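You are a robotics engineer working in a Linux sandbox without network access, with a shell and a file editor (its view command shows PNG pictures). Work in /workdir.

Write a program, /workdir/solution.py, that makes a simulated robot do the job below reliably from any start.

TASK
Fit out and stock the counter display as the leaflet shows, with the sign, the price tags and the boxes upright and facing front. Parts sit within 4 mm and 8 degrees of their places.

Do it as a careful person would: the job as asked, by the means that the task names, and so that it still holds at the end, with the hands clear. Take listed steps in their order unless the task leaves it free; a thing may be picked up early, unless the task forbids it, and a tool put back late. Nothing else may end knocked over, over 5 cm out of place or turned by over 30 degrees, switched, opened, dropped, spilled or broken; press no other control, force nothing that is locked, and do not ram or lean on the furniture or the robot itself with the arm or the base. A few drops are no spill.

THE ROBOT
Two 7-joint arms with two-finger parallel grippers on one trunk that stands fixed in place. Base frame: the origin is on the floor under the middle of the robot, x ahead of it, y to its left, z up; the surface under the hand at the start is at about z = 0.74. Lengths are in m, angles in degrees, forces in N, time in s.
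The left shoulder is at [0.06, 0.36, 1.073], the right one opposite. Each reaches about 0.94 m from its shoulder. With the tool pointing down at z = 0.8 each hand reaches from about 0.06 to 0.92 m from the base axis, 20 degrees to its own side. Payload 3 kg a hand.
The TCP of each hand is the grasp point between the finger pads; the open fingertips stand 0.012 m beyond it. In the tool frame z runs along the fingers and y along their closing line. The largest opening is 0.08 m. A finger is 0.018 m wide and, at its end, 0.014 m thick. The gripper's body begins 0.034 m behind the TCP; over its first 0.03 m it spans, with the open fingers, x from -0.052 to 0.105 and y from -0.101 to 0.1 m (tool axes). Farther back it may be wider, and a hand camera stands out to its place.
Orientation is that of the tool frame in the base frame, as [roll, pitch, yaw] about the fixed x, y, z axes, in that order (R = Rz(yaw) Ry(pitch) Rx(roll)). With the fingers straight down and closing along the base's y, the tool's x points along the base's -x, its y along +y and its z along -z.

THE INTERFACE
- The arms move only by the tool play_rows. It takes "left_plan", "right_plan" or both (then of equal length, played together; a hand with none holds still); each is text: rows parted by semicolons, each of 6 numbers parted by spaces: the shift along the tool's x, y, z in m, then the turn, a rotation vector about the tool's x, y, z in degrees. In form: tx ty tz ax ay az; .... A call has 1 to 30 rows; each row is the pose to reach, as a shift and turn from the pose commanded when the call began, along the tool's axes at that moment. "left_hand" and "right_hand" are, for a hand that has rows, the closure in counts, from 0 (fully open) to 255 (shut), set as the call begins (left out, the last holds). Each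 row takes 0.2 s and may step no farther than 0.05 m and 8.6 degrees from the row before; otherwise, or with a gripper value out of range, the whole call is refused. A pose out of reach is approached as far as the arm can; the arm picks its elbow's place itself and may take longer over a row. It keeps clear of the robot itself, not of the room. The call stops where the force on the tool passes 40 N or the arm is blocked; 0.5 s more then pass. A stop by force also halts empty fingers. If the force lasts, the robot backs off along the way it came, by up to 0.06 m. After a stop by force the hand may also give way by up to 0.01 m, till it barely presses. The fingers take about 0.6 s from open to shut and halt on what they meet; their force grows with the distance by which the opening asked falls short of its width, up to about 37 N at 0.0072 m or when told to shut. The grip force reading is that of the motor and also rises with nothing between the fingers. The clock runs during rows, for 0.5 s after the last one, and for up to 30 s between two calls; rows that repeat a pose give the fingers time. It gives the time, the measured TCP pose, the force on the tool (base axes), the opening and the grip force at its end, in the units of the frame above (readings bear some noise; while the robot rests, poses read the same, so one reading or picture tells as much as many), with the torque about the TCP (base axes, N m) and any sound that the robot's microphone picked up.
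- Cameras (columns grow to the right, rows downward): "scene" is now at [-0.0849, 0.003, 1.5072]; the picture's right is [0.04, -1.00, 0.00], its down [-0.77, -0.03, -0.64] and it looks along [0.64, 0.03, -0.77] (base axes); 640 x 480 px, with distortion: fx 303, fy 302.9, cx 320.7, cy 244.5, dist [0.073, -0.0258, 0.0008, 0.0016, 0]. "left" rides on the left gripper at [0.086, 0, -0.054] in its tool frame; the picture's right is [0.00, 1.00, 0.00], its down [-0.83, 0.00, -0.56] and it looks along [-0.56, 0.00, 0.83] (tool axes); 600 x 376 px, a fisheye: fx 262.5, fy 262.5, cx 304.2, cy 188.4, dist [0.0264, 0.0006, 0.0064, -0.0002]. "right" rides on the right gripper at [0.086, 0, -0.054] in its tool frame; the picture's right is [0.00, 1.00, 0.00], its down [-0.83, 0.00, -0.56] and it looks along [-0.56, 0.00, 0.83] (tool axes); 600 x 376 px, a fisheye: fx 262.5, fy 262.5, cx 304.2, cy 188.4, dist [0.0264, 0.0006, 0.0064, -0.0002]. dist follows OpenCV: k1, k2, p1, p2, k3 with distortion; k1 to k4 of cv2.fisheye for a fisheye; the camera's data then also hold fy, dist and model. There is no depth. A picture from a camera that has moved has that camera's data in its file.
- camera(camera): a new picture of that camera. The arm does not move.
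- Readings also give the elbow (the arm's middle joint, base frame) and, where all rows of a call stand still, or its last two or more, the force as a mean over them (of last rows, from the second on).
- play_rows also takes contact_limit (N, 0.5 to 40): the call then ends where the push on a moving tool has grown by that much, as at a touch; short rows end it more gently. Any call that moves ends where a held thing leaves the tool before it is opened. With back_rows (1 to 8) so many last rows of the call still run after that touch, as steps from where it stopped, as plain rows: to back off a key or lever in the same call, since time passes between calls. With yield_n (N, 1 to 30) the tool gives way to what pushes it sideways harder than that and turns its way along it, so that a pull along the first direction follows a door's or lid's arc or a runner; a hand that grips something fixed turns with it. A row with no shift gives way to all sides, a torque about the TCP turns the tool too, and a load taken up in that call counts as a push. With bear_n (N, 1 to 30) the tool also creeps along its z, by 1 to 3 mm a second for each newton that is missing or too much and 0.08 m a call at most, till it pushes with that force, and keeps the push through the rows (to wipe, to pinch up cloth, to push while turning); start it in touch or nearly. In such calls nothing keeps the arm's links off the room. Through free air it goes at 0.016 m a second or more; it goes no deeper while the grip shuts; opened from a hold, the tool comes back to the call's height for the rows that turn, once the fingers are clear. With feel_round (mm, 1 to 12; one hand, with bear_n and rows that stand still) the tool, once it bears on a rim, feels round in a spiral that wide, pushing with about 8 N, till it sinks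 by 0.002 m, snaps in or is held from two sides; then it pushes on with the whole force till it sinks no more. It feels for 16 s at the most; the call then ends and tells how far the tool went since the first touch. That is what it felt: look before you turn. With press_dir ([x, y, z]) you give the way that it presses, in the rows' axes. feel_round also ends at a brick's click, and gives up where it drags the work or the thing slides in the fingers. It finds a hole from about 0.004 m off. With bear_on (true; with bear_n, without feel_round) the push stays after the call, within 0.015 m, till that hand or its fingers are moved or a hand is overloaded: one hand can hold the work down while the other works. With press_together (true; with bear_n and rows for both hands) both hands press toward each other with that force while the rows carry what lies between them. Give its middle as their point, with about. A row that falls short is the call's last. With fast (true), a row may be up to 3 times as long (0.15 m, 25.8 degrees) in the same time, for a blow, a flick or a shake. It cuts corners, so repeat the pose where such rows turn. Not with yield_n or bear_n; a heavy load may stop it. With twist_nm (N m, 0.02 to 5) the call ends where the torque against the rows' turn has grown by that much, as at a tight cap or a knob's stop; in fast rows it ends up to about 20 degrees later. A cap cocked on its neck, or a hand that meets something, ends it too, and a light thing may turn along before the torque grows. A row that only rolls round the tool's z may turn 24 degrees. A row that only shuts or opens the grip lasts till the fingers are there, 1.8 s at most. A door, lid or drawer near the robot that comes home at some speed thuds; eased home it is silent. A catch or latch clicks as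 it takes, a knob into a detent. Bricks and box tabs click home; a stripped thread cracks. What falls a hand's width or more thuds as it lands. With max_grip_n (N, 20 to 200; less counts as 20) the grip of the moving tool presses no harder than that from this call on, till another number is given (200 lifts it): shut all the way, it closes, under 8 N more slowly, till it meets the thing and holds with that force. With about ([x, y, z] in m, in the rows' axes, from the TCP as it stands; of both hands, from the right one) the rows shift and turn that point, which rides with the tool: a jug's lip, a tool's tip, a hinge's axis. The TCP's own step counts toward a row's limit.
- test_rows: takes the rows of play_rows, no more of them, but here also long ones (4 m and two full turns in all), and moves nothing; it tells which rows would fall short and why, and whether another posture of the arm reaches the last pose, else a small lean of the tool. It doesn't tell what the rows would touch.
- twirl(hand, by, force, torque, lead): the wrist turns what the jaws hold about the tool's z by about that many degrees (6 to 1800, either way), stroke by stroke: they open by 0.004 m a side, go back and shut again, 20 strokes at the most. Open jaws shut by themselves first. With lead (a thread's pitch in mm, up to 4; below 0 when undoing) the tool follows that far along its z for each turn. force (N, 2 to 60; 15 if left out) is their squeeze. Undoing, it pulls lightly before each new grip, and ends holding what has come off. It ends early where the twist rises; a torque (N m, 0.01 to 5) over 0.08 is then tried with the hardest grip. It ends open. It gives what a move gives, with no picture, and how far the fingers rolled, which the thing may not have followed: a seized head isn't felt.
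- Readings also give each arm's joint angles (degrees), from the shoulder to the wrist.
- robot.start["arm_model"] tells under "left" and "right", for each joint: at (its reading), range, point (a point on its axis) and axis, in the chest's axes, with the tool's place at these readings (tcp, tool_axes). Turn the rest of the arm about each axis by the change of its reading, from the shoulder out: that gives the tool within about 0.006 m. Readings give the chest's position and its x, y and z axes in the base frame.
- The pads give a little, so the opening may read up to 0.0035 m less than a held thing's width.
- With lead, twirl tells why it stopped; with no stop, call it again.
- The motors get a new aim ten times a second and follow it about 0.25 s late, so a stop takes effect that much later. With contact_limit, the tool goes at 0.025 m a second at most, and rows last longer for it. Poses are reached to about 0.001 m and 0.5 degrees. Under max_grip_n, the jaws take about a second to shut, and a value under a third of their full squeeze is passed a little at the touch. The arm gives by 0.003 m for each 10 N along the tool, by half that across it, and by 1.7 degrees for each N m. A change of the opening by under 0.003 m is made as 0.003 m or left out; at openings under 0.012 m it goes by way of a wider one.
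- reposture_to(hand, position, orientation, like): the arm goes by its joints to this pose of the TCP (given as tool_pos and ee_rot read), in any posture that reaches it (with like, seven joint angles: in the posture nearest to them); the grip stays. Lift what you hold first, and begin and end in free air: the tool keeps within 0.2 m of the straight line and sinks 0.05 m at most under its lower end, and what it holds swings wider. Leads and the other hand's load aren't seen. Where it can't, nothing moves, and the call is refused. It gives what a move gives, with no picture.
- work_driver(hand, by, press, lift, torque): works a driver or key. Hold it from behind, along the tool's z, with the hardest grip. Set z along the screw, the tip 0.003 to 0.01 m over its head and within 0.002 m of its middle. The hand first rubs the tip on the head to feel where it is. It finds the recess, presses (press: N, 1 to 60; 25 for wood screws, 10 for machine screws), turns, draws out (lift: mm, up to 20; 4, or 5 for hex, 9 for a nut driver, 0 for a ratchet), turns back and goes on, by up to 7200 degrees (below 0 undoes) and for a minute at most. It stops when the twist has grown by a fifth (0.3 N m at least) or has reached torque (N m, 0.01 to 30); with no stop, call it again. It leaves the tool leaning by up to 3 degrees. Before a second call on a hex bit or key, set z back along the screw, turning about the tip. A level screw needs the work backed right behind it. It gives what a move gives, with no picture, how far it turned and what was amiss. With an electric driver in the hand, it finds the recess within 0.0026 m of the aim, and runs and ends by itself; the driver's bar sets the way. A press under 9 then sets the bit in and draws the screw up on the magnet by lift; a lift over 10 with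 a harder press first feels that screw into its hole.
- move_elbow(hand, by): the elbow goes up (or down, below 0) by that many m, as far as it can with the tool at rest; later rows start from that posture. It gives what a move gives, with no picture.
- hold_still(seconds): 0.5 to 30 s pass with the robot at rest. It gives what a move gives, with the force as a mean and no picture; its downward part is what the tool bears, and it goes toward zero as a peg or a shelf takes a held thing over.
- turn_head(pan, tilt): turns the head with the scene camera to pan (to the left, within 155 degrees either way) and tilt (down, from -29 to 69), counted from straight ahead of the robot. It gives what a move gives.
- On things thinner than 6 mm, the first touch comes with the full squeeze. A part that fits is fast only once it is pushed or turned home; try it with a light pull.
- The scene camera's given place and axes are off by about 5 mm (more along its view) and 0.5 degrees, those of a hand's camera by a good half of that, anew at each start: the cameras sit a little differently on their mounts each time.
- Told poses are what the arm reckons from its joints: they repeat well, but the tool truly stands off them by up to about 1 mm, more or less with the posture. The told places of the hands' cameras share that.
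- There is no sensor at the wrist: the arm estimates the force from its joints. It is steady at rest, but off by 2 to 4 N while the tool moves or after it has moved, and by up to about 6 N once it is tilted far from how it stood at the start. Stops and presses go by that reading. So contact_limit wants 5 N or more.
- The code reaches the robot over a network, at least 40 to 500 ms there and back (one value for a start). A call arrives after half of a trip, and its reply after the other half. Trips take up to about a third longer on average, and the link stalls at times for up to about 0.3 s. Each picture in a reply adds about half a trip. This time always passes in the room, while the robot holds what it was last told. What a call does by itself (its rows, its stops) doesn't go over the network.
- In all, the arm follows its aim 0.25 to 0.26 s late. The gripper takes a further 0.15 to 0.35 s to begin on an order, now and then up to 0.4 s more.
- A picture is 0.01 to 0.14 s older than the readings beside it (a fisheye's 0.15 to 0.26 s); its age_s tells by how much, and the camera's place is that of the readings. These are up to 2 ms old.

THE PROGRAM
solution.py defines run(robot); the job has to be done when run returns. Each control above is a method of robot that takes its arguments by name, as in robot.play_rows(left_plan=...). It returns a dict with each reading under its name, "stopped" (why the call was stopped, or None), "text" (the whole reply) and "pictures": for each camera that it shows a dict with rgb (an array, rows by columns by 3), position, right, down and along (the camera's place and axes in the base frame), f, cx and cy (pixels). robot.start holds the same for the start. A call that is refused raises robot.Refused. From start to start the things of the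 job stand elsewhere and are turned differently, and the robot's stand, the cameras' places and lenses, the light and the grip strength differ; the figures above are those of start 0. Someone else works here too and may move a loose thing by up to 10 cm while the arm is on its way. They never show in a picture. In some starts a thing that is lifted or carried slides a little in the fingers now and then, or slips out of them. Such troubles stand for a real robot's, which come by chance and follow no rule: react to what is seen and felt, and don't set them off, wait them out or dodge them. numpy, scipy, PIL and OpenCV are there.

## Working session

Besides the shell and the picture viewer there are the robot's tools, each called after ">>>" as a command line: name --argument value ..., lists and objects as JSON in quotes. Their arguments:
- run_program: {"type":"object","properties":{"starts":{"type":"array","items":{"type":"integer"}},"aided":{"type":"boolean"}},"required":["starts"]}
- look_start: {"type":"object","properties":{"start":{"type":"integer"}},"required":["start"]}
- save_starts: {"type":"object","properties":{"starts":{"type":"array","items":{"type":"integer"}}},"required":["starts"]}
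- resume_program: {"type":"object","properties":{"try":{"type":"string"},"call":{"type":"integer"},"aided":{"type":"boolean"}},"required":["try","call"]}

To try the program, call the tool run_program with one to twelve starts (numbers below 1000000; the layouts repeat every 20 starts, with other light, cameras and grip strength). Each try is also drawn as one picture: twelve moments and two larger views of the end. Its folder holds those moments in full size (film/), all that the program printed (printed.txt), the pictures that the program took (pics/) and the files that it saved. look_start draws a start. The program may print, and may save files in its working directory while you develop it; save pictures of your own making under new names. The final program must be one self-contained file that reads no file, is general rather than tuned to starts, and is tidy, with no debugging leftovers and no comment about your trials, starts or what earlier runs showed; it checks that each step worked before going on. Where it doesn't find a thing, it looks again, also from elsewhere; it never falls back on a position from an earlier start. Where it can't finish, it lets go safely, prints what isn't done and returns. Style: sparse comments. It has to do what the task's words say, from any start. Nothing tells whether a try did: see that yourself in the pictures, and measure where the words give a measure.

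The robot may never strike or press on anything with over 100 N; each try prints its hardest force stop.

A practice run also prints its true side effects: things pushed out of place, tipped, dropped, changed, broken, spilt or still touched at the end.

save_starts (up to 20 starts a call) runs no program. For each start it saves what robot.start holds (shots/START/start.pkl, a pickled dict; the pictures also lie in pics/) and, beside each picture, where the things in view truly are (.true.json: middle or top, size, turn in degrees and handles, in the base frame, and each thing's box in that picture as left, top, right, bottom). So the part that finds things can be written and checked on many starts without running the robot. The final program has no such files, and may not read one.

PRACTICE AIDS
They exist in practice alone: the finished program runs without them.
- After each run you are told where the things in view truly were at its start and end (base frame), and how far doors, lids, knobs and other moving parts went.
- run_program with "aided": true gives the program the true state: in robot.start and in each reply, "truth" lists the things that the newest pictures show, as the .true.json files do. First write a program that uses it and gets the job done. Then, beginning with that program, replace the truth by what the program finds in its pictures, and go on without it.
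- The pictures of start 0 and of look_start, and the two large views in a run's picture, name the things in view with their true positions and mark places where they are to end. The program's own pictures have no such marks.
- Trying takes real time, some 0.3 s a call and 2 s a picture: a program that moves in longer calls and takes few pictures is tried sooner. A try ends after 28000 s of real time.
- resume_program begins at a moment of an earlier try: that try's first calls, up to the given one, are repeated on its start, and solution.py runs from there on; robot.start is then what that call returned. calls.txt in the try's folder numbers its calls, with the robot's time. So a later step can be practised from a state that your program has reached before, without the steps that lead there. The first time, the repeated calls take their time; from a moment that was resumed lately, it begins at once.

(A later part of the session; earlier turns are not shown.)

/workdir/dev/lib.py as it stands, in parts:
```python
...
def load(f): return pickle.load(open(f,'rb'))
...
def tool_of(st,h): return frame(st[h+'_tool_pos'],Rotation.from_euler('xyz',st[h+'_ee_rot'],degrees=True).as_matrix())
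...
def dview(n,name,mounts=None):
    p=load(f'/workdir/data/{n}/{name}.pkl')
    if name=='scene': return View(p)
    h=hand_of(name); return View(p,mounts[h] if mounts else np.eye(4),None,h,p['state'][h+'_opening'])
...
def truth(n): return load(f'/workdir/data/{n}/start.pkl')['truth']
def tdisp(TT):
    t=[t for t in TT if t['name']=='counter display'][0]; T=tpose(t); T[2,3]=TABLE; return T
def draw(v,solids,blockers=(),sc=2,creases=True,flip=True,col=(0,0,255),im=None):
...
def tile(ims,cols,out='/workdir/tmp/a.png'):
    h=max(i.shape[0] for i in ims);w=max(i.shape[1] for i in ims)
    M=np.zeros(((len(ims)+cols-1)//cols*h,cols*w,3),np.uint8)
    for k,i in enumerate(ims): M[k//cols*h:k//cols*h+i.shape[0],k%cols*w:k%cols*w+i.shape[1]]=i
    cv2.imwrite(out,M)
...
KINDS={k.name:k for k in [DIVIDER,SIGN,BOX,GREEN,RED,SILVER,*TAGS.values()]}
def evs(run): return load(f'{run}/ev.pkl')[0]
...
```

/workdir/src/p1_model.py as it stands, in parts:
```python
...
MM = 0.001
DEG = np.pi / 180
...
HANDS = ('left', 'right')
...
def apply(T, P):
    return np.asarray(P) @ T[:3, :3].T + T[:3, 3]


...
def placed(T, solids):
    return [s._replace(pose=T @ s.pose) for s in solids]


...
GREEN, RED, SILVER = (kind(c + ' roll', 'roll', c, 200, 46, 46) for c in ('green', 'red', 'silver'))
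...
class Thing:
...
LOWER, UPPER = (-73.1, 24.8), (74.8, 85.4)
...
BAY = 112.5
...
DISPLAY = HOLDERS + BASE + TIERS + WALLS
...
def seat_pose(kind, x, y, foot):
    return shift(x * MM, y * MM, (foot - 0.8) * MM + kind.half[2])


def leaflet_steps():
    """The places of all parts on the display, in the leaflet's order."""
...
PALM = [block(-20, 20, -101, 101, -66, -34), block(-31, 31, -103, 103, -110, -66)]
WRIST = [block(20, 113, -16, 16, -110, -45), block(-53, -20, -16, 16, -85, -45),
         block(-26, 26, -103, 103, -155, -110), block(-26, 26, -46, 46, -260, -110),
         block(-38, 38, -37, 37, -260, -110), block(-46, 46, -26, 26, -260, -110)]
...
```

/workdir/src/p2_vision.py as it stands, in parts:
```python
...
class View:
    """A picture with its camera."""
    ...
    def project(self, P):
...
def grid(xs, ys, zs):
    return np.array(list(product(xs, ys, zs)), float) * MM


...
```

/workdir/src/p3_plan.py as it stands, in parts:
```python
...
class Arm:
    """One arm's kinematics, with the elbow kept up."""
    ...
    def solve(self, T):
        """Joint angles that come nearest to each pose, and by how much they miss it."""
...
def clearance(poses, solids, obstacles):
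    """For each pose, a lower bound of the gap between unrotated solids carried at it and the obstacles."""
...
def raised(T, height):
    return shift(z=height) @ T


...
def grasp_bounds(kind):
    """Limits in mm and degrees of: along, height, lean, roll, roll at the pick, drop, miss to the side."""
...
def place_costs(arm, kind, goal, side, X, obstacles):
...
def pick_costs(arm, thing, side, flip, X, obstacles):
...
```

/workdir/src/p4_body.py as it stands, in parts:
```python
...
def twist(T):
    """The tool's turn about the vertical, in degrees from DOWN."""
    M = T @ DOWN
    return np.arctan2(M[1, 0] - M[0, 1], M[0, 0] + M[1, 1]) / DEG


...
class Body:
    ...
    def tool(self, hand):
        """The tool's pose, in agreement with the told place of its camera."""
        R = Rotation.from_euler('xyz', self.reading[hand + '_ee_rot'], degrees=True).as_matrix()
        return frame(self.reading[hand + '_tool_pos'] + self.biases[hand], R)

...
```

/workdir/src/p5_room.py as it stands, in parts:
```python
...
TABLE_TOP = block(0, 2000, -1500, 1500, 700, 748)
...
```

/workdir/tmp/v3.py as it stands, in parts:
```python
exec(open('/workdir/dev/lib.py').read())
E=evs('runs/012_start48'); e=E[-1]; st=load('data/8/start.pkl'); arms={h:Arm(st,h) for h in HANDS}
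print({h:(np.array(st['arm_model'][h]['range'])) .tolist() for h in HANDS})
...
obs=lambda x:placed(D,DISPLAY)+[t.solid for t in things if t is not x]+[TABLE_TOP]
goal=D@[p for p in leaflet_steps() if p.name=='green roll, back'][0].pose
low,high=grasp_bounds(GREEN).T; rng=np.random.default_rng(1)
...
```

View /workdir/tmp/a.png

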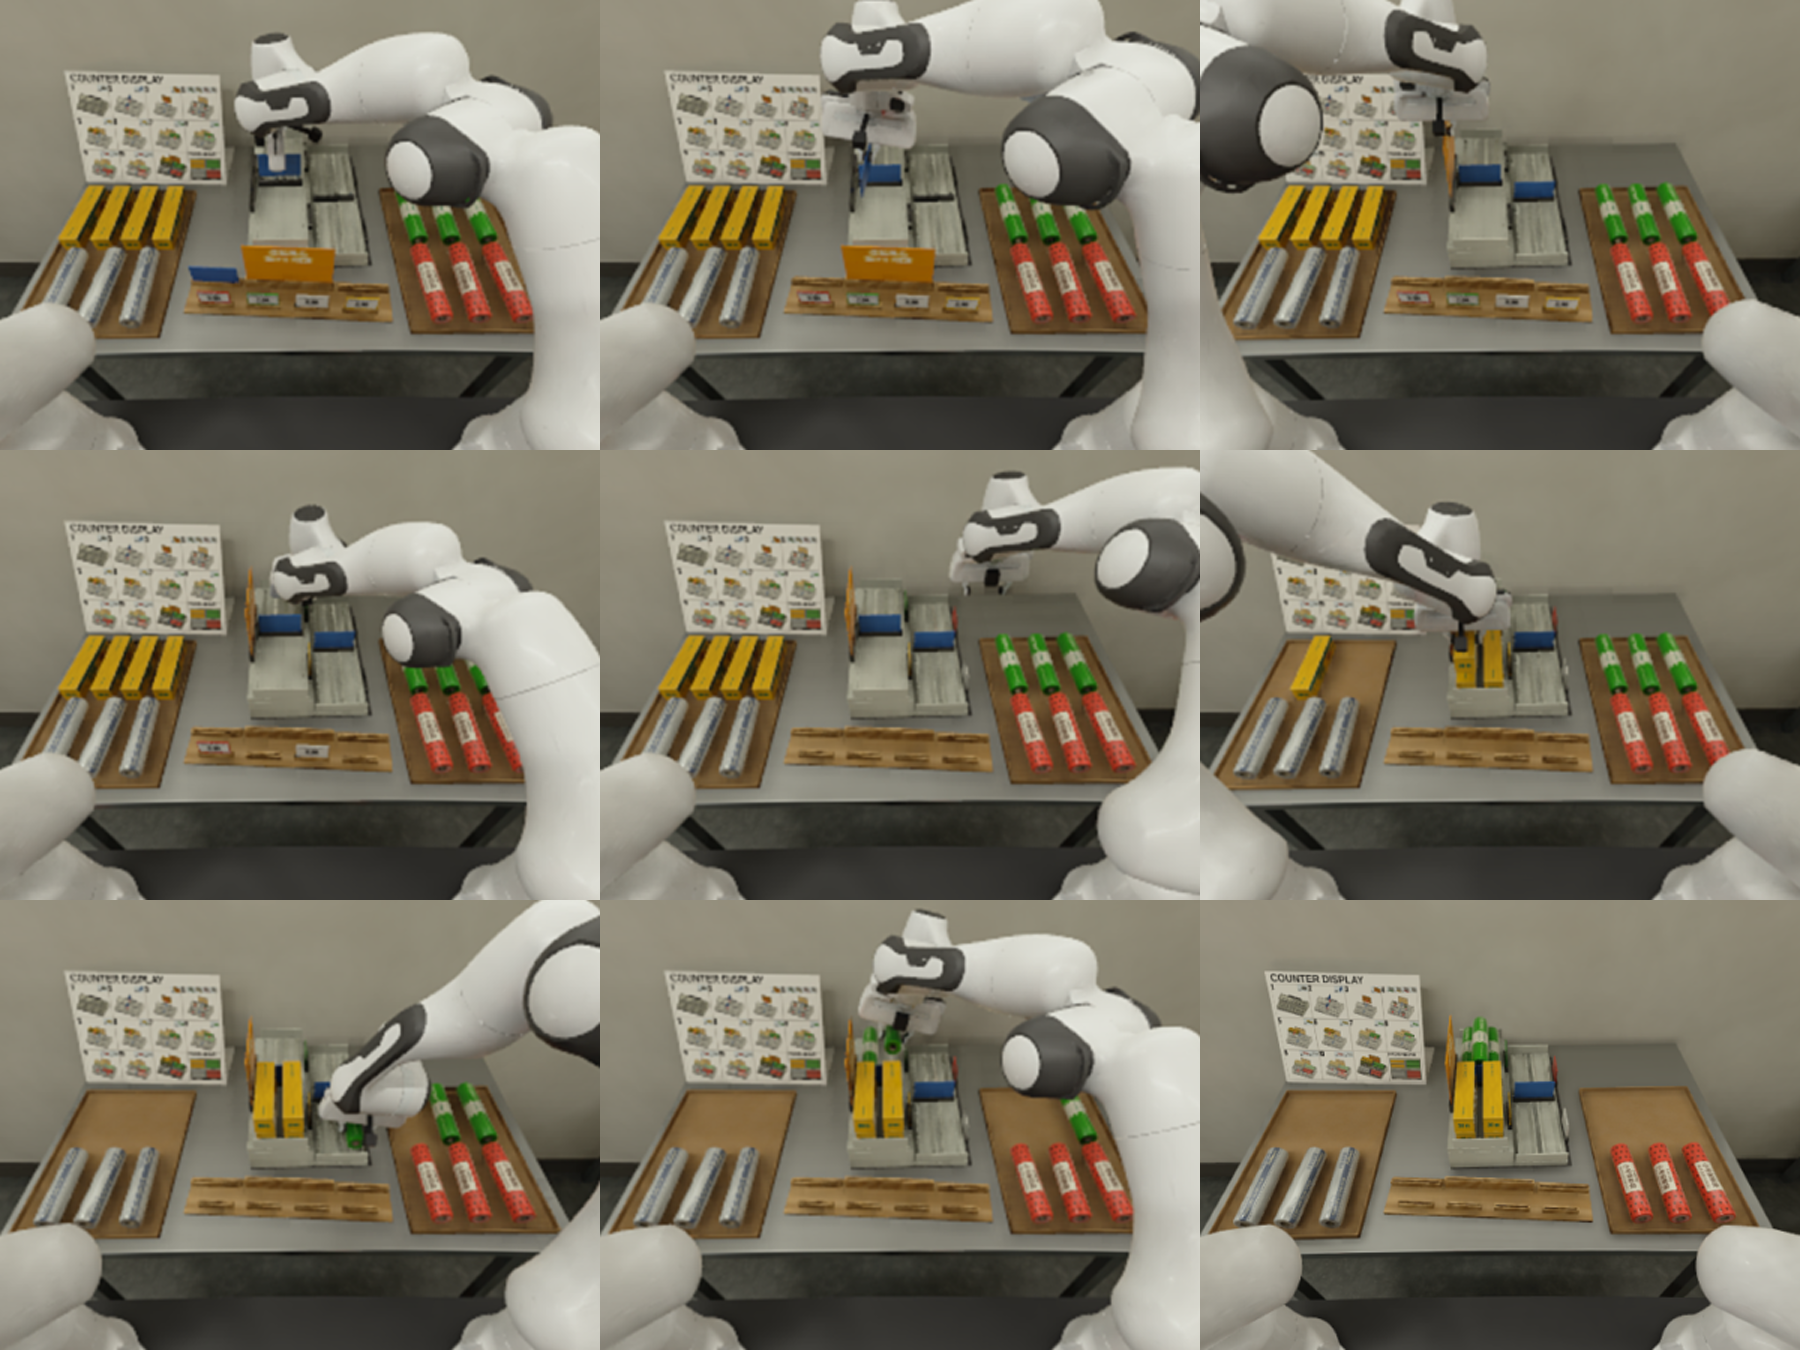

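```bash
cd /workdir && cat > tmp/v4.py <<'EOF'
exec(open('/workdir/dev/lib.py').read())
E=evs('runs/012_start48'); e=E[-1]; st=load('data/8/start.pkl'); arms={h:Arm(st,h) for h in HANDS}
D=e['display']; things=[Thing(KINDS[k],p) for k,p in e['things']]
obs=lambda x:placed(D,DISPLAY)+[t.solid for t in things if t is not x]+[TABLE_TOP]
goal=D@[p for p in leaflet_steps() if p.name=='green roll, back'][0].pose
low,high=grasp_bounds(GREEN).T; rng=np.random.default_rng(1)
low[3],high[3]=-55,55; high[5]=24; low[6],high[6]=-19,19
for lim in ((-87,-20),(-20,87)):
 low[0],high[0]=lim
 for hand in HANDS:
  for side in (0,180):
    X=rng.uniform(low,high,(3000,7)); X[:,5]=np.maximum(X[:,5],abs(X[:,6]))
    for size in (0.15,0.1,0.1,0.06,0.04,0.02,0.01):
        c=place_costs(arms[hand],GREEN,goal,side,X,obs(None))[0]; X=X[np.argsort(c)[:20]]; m=np.repeat(X,40,0); X=np.r_[X,(m+rng.normal(size=m.shape)*size*(high-low)*(rng.random(m.shape)<.5)).clip(low,high)]
    c,g,rel,sl=place_costs(arms[hand],GREEN,goal,side,X,obs(None)); k=c.argmin(); tool=rel[k]@g[k]
    q,miss=arms[hand].solve(np.array([tool,raised(tool,.035)]))
    print(hand,side,'%.1f'%c[k],X[k].round(0),(q[0]/DEG).round(),miss/MM,clearance(tool[None],PALM+WRIST,obs(None))/MM)
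    if c[k]<40:
     for x in (-BAY,):
        t=Thing(GREEN,D@seat_pose(GREEN,x,LOWER[0]-31,LOWER[1])); print('    stop',x,[pick_costs(arms[hand],t,side,f,X[k:k+1]*[1,1,1,1,0,1,1],obs(t))[0] for f in (0,180)])
EOF
python3 tmp/v4.py &
python3 - <<'EOF'
exec(open('/workdir/dev/lib.py').read())
ims=[]
for n in (0,7,8,19,14,3):
    v=dview(n,'scene'); im=draw(v,[],sc=1)
    D=tdisp(truth(n))
    for x in (0.9,1.0,1.1,1.2):
        for z,col in ((0,(255,0,0)),(0.74,(0,0,255))):
            for u in v.project(grid([x*1000],np.arange(-1800,1800,40),[z*1000])): cv2.circle(im,(int(u[0]),int(u[1])),0,col,-1)
    ims.append(cv2.resize(im[60:300],None,fx=1.5,fy=1.5))
tile(ims,2)
EOF
wait
```

```text
left 0 57.2 [-65.   6.   7.  35. -14.  24. -19.] [ 21.  62.   0.  52. -32.  84.  24.] [0. 0.] [-5.38]
left 180 12.5 [-65.   6.   2.  42.  10.  24. -19.] [  23.   59.    0.   59.  -40.   80. -151.] [0. 0.] [7.24]
    stop -112.5 [array([45.64]), array([45.98])]
right 0 68.3 [-87.   6. -14.  34. -27.  24. -10.] [38. 74.  0. 40. 22. 33. 35.] [0. 0.] [-17.29]
right 180 61.8 [-62.   5.  -5.  40. -10.  24. -19.] [  34.   76.    0.   36.   39.   42. -159.] [15.97 12.97] [3.42]
left 0 52.9 [43.  5. -8.  4. 23.  1. -0.] [12. 72.  0. 36. -5. 64.  6.] [17.03 16.53] [8.77]
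left 180 9.6 [ 55.   6. -17.   4. -35.   2.  -0.] [  12.   74.    0.   36.   -6.   53. -174.] [0.66 0.  ] [3.44]
    stop -112.5 [array([48.04]), array([47.58])]
right 0 85.6 [ 24.   6.  -4.  27.  12.  24. -19.] [31. 73.  0. 36. 23. 51. 29.] [99.68 98.45] [3.23]
right 180 82.7 [ 36.   6. -13.  25.  -9.  24. -19.] [  32.   74.    0.   36.   15.   44. -145.] [95.21 93.56] [2.54]
```

View /workdir/tmp/a.png

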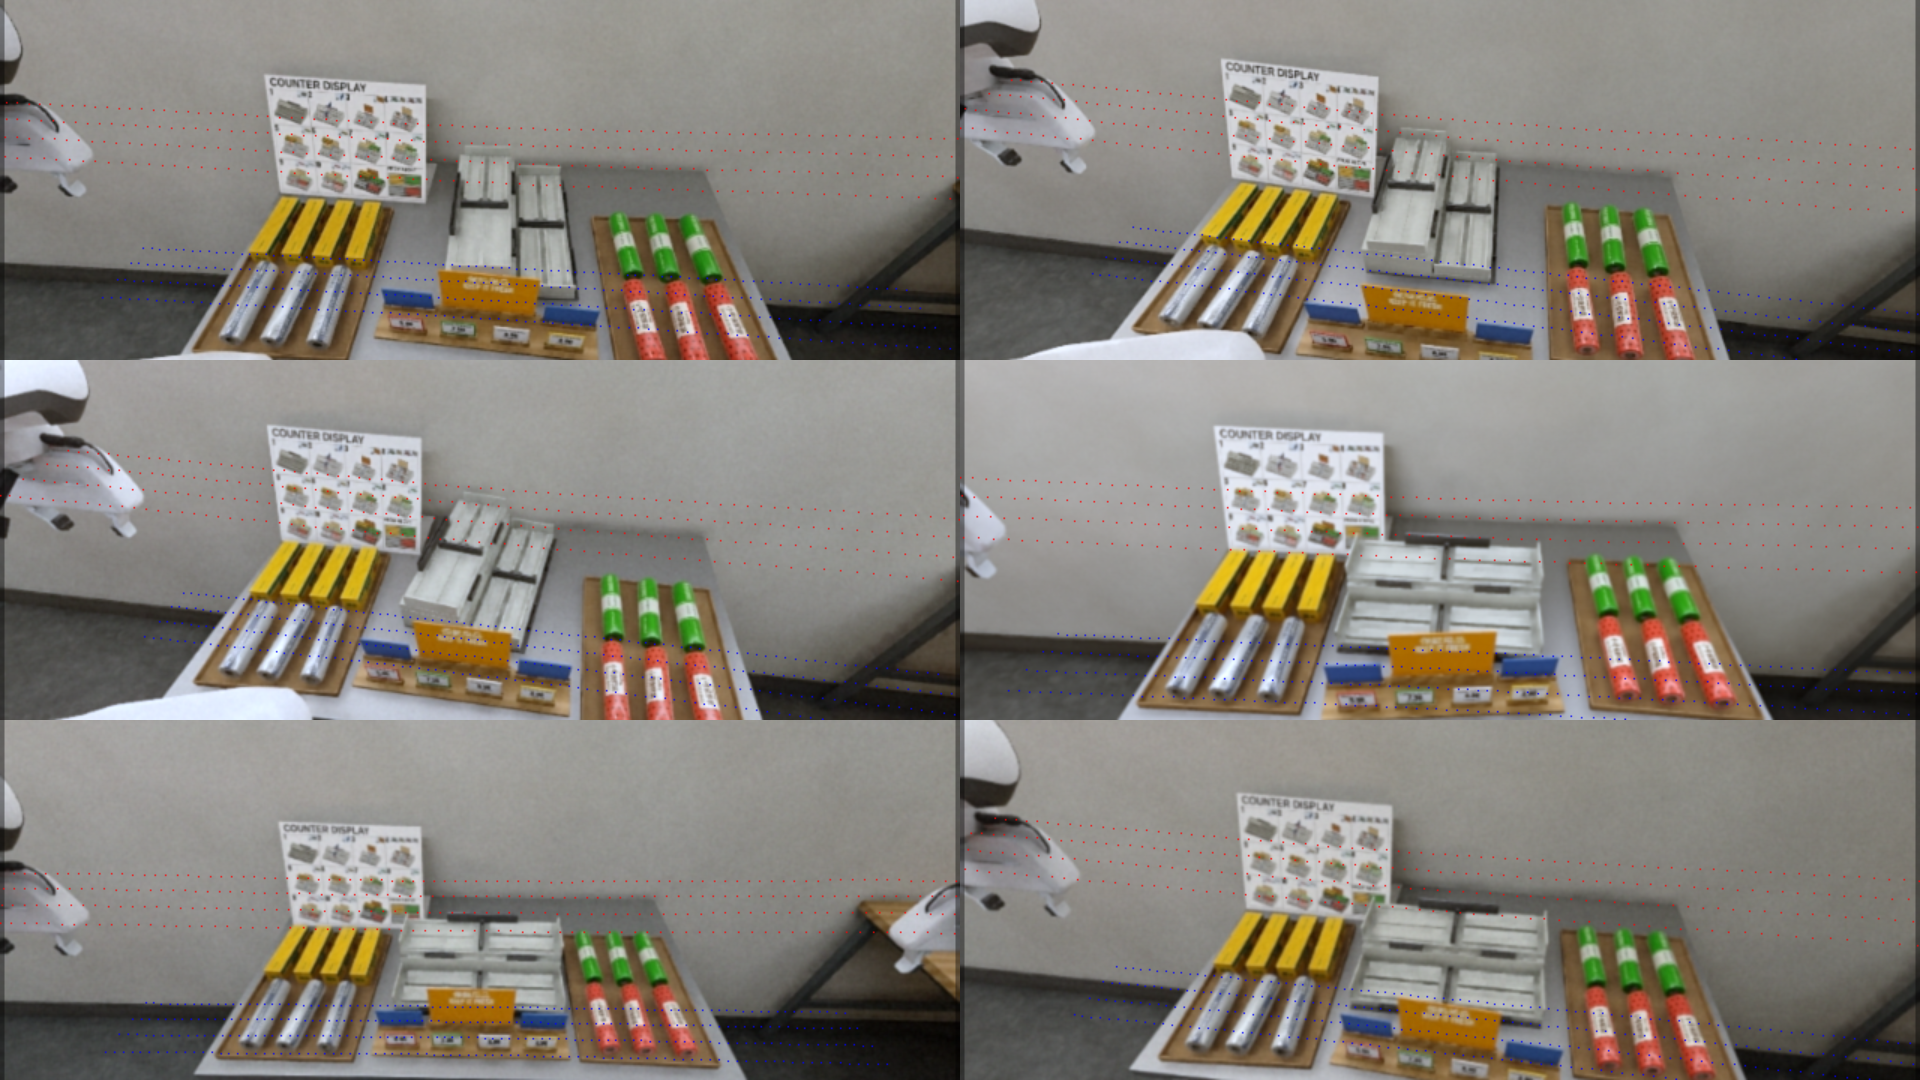

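```bash
cd /workdir && python3 - <<'EOF'
exec(open('/workdir/dev/lib.py').read())
ims=[]
for n in range(20):
    st=load(f'shots/{n}/start.pkl'); v=View(st['pictures']['scene'])
    for h in HANDS:
        T=tool_of(st,h); P=apply(T,[0,0,-0.11]); u=v.project(P[None])[0]
        if 60<u[0]<580 and 60<u[1]<400 and T[2,3]>1.08 and len(ims)<6:
            sc=4; im=draw(v,placed(T,PALM+WRIST),sc=sc,flip=False); im0=draw(v,[],sc=sc,flip=False)
            x,y=int(u[0]*sc),int(u[1]*sc); f=lambda i:np.pad(i,((400,400),(400,400),(0,0)))[y+400-220:y+400+220,x+400-260:x+400+260]
            ims+= [f(im0),f(im)]; print(n,h,T[:3,3],twist(T))
tile(ims[:8],4)
EOF
```

```text
0 right [ 0.57 -0.23  1.11] 7.016709298534874e-15
2 left [0.5  0.44 1.08] -7.016709298534874e-15
3 left [0.56 0.32 1.09] 0.1000000000000008
```

View /workdir/tmp/a.png

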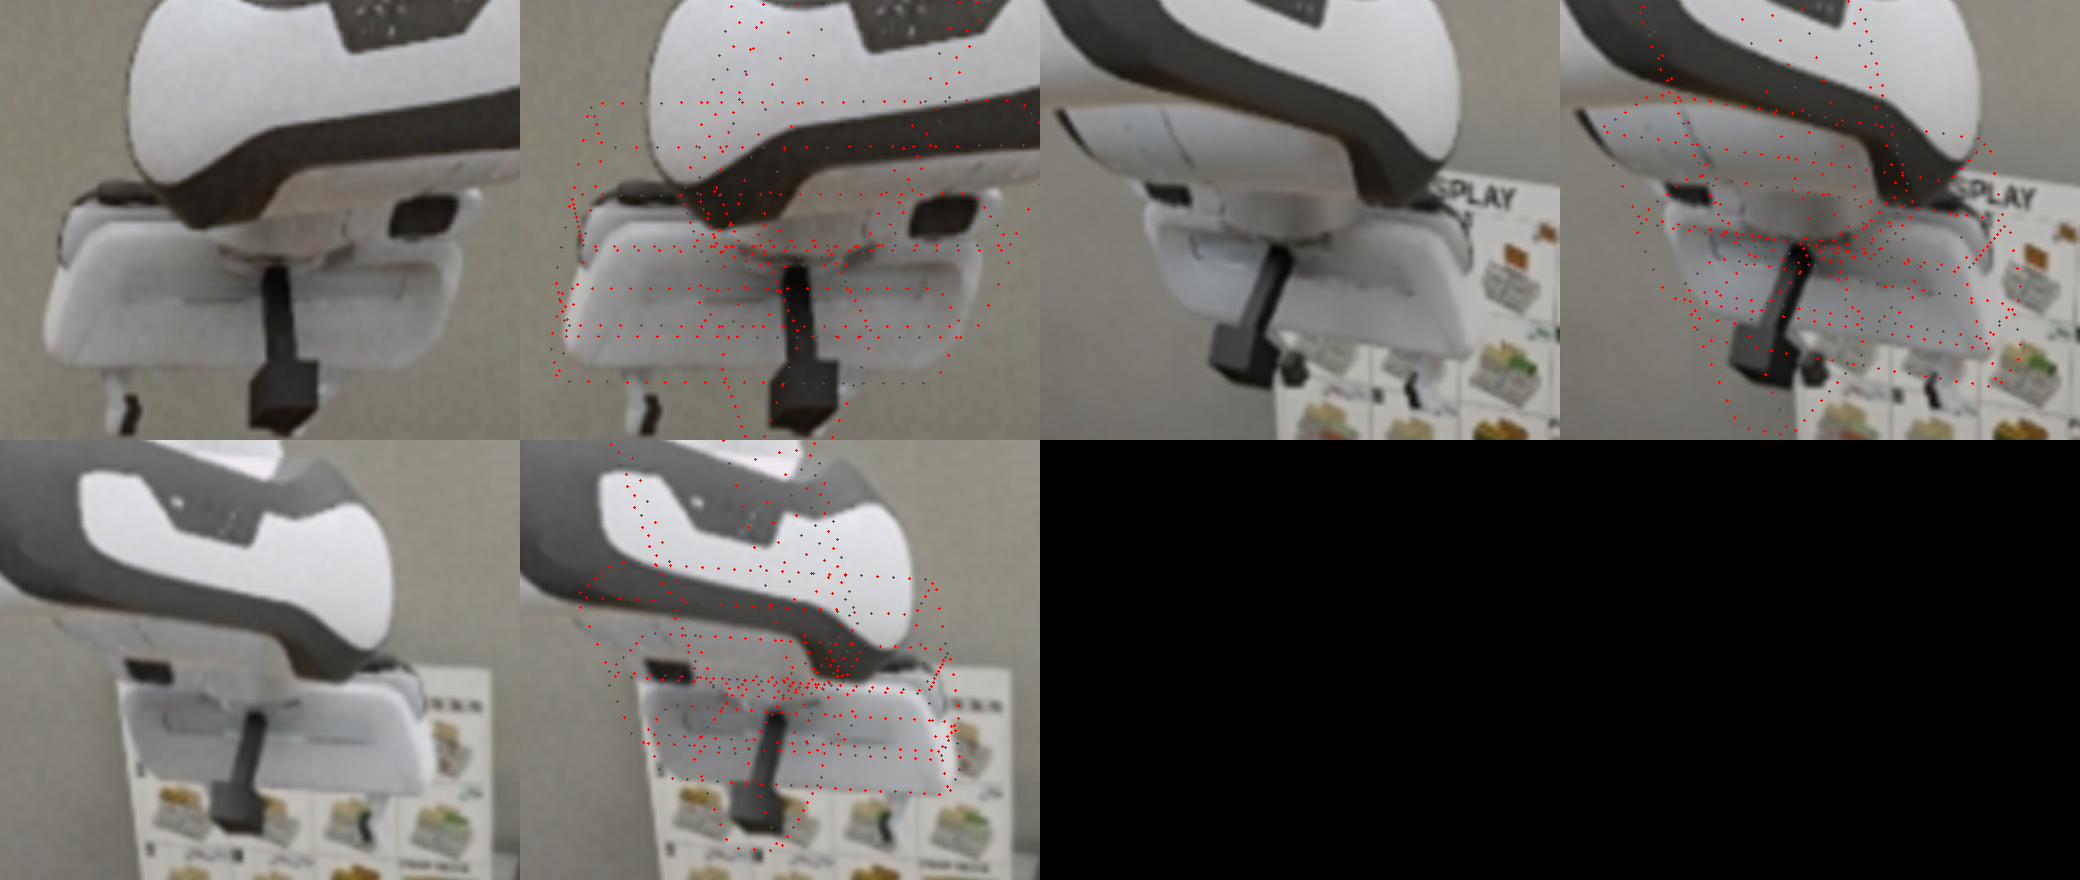

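```bash
cd /workdir; wc -l src/*.py dev/*.py; cat build.sh; cat src/p1_model.py
```

```text
  201 src/p1_model.py
  459 src/p2_vision.py
  214 src/p3_plan.py
  149 src/p4_body.py
  177 src/p5_room.py
  244 src/p6_job.py
   33 dev/anom.py
   39 dev/ba.py
   80 dev/base.py
   92 dev/fitdisp.py
   72 dev/hooks.py
   71 dev/lib.py
   16 dev/mont.py
   16 dev/ortho.py
   17 dev/show.py
 1880 total
#!/bin/sh
# build.sh dev|final
cd /workdir
if [ "$1" = final ]; then cat src/p*.py | grep -v '#DEV' > solution.py; else cat src/p*.py dev/hooks.py > solution.py; fi
python3 -m py_compile solution.py && rm -rf __pycache__; wc -l solution.py
"""Fits out and stocks the counter display as its leaflet shows."""
from collections import namedtuple
from contextlib import suppress
from itertools import chain, product

import cv2
import numpy as np
from numpy.linalg import inv, norm
from scipy.ndimage import gaussian_filter1d, map_coordinates
from scipy.spatial.transform import Rotation

MM = 0.001
DEG = np.pi / 180
TABLE = 0.74
OPEN = 0.08
HANDS = ('left', 'right')


# ---------------------------------------------------------------- geometry

def frame(p=(0, 0, 0), R=np.eye(3)):
    T = np.eye(4)
    T[:3, :3], T[:3, 3] = R, p
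    return T


def shift(x=0, y=0, z=0):
    return frame((x, y, z))


def turn(axis, degrees):
    i = 'xyz'.index(axis)
    j, k = (i + 1) % 3, (i + 2) % 3
    T = np.eye(4)
    T[j, j] = T[k, k] = np.cos(degrees * DEG)
    T[k, j] = np.sin(degrees * DEG)
    T[j, k] = -T[k, j]
    return T


def nudge(d):
    return frame(d[:3], Rotation.from_rotvec(d[3:6]).as_matrix())


def offset(A, B):
    """Shift and rotation vector that lead from pose A to pose B, in A's axes."""
    T = inv(A) @ B
    return np.r_[T[:3, 3], Rotation.from_matrix(T[:3, :3]).as_rotvec()]


def differ(A, B, mm, degrees):
    d = offset(A, B)
    return norm(d[:3]) > mm * MM or norm(d[3:]) > degrees * DEG


def blend(A, B, t):
    return A @ nudge(offset(A, B) * t)


def apply(T, P):
    return np.asarray(P) @ T[:3, :3].T + T[:3, 3]


def unit(v):
    return v / (norm(v, axis=-1, keepdims=True) + 1e-12)


def heading(T):
    return np.arctan2(T[1, 0], T[0, 0]) / DEG


def level(T):
    return shift(*T[:3, 3]) @ turn('z', heading(T))


DOWN = turn('y', 180)

# A box, or if round a cylinder along its x axis.
Solid = namedtuple('Solid', 'pose half round', defaults=[False])


def block(x0, x1, y0, y1, z0, z1):
    lo, hi = np.array([x0, y0, z0]) * MM, np.array([x1, y1, z1]) * MM
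    return Solid(frame((lo + hi) / 2), abs(hi - lo) / 2)


def placed(T, solids):
    return [s._replace(pose=T @ s.pose) for s in solids]


# ---------------------------------------------------------------- the kit
# A thing's x runs along it, its z up, and its printed front faces -y.

Kind = namedtuple('Kind', 'name form colour half')


def kind(name, form, colour, *size):
    return Kind(name, form, colour, tuple(s * MM / 2 for s in size))


DIVIDER = kind('divider', 'plate', 'blue', 110, 4, 68)
SIGN = kind('sign', 'plate', 'orange', 200, 3, 150)
TAGS = {c: kind(c + ' tag', 'plate', c, 72, 3, 58) for c in ('yellow', 'green', 'white', 'red')}
BOX = kind('box', 'box', 'yellow', 200, 45, 45)
GREEN, RED, SILVER = (kind(c + ' roll', 'roll', c, 200, 46, 46) for c in ('green', 'red', 'silver'))
BEVEL = 4 * MM


class Thing:
    def __init__(self, kind, pose):
        self.kind, self.pose = kind, pose

    @property
    def solid(self):
        return Solid(self.pose, np.array(self.kind.half), self.kind.form == 'roll')


# The display's x runs to the right, its y to the back and its z up from the table; in mm.
LOWER, UPPER = (-73.1, 24.8), (74.8, 85.4)
LOWER_TAGS, UPPER_TAGS, SIGN_SLOT = (-145.7, 9.8), (2.2, 70), (147.3, 85)
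BAY = 112.5

HOLDERS = [block(-6.2, 6.2, y - 60, y + 60, z, z + 15) for y, z in (LOWER, UPPER)]
HOLDERS += [block(x - 41, x + 41, y - 5.7, y + 5.7, z, z + 15)
            for x in (-BAY, BAY) for y, z in (LOWER_TAGS, UPPER_TAGS)]
HOLDERS += [block(-105, 105, SIGN_SLOT[0] - 5.6, SIGN_SLOT[0] + 5.6, 85, 114.6)]
BASE = [block(-222, 222, -153.5, 153.5, 0, 9.6)]
TIERS = [block(-222, 222, -140, -4, 10, LOWER[1]), block(-222, 222, -4, 153, 10, 70),
         block(-222, 222, 8.1, 153, 70, UPPER[1])]
WALLS = [block(s * 218.5, s * 222, y - 64, y + 64, z, z + 30) for s in (-1, 1) for y, z in (LOWER, UPPER)]
DISPLAY = HOLDERS + BASE + TIERS + WALLS

LEAFLET = Solid(turn('x', -27.5) @ shift(z=0.15), np.array([0.21, 0.005, 0.15]))

Place = namedtuple('Place', 'name kind pose rests_on')


def seat_pose(kind, x, y, foot):
    return shift(x * MM, y * MM, (foot - 0.8) * MM + kind.half[2])


def leaflet_steps():
    """The places of all parts on the display, in the leaflet's order."""
    steps = []

    def add(name, kind, x, y, foot, yaw=0, rests_on=()):
        steps.append(Place(name, kind, seat_pose(kind, x, y, foot) @ turn('z', yaw), rests_on))

    def pair(name, kind, x, tier, spread):
        add(name + ', back', kind, x, tier[0] + spread, tier[1])
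        add(name + ', front', kind, x, tier[0] - spread, tier[1])

    def top_roll(kind, x, tier):
        add(kind.name + ', top', kind, x, tier[0], tier[1] + 34,
            rests_on=(kind.name + ', back', kind.name + ', front'))

    add('upper divider', DIVIDER, 0, *UPPER, yaw=90)
    add('lower divider', DIVIDER, 0, *LOWER, yaw=90)
    add('sign', SIGN, 0, *SIGN_SLOT)
    for colour, x, row in (('yellow', -BAY, UPPER_TAGS), ('green', BAY, UPPER_TAGS),
                           ('white', -BAY, LOWER_TAGS), ('red', BAY, LOWER_TAGS)):
        add(colour + ' tag', TAGS[colour], x, *row)
    pair('box', BOX, -BAY, UPPER, 30.5)
    for side, y in (('back', 30.5), ('front', -30.5)):
        add('box, top ' + side, BOX, -BAY, UPPER[0] + y, UPPER[1] + 45, rests_on=('box, ' + side,))
    pair(GREEN.name, GREEN, BAY, UPPER, 31)
    top_roll(GREEN, BAY, UPPER)
    pair(RED.name, RED, BAY, LOWER, 31)
    pair(SILVER.name, SILVER, -BAY, LOWER, 31)
    top_roll(RED, BAY, LOWER)
    top_roll(SILVER, -BAY, LOWER)
    return steps


# ---------------------------------------------------------------- the hand

CAMERA = frame((0.086, 0, -0.054), np.array([[0, 1, 0], [-0.8264, 0, -0.563], [-0.563, 0, 0.8264]]).T)
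PALM = [block(-20, 20, -101, 101, -66, -34), block(-31, 31, -103, 103, -110, -66)]
WRIST = [block(20, 113, -16, 16, -110, -45), block(-53, -20, -16, 16, -85, -45),
         block(-26, 26, -103, 103, -155, -110), block(-26, 26, -46, 46, -260, -110),
         block(-38, 38, -37, 37, -260, -110), block(-46, 46, -26, 26, -260, -110)]


def other(hand):
    return HANDS[1 - HANDS.index(hand)]


def fingers(opening):
    y = opening / MM / 2
    return [block(-w, w, s * y, s * (y + thick), z0, z1) for s in (-1, 1)
            for w, thick, z0, z1 in ((9, 14.5, -7, 12), (9, 17.5, -12, -7), (10, 21, -18, -12), (11, 26, -34, -18))]


def pads(opening):
    y = opening / MM / 2
    return [block(-8.4, 8.6, s * (y - 0.2), s * (y + 8.9), -4.8, 11) for s in (-1, 1)]


def hand_solids(opening):
    return fingers(opening) + PALM + WRIST
```

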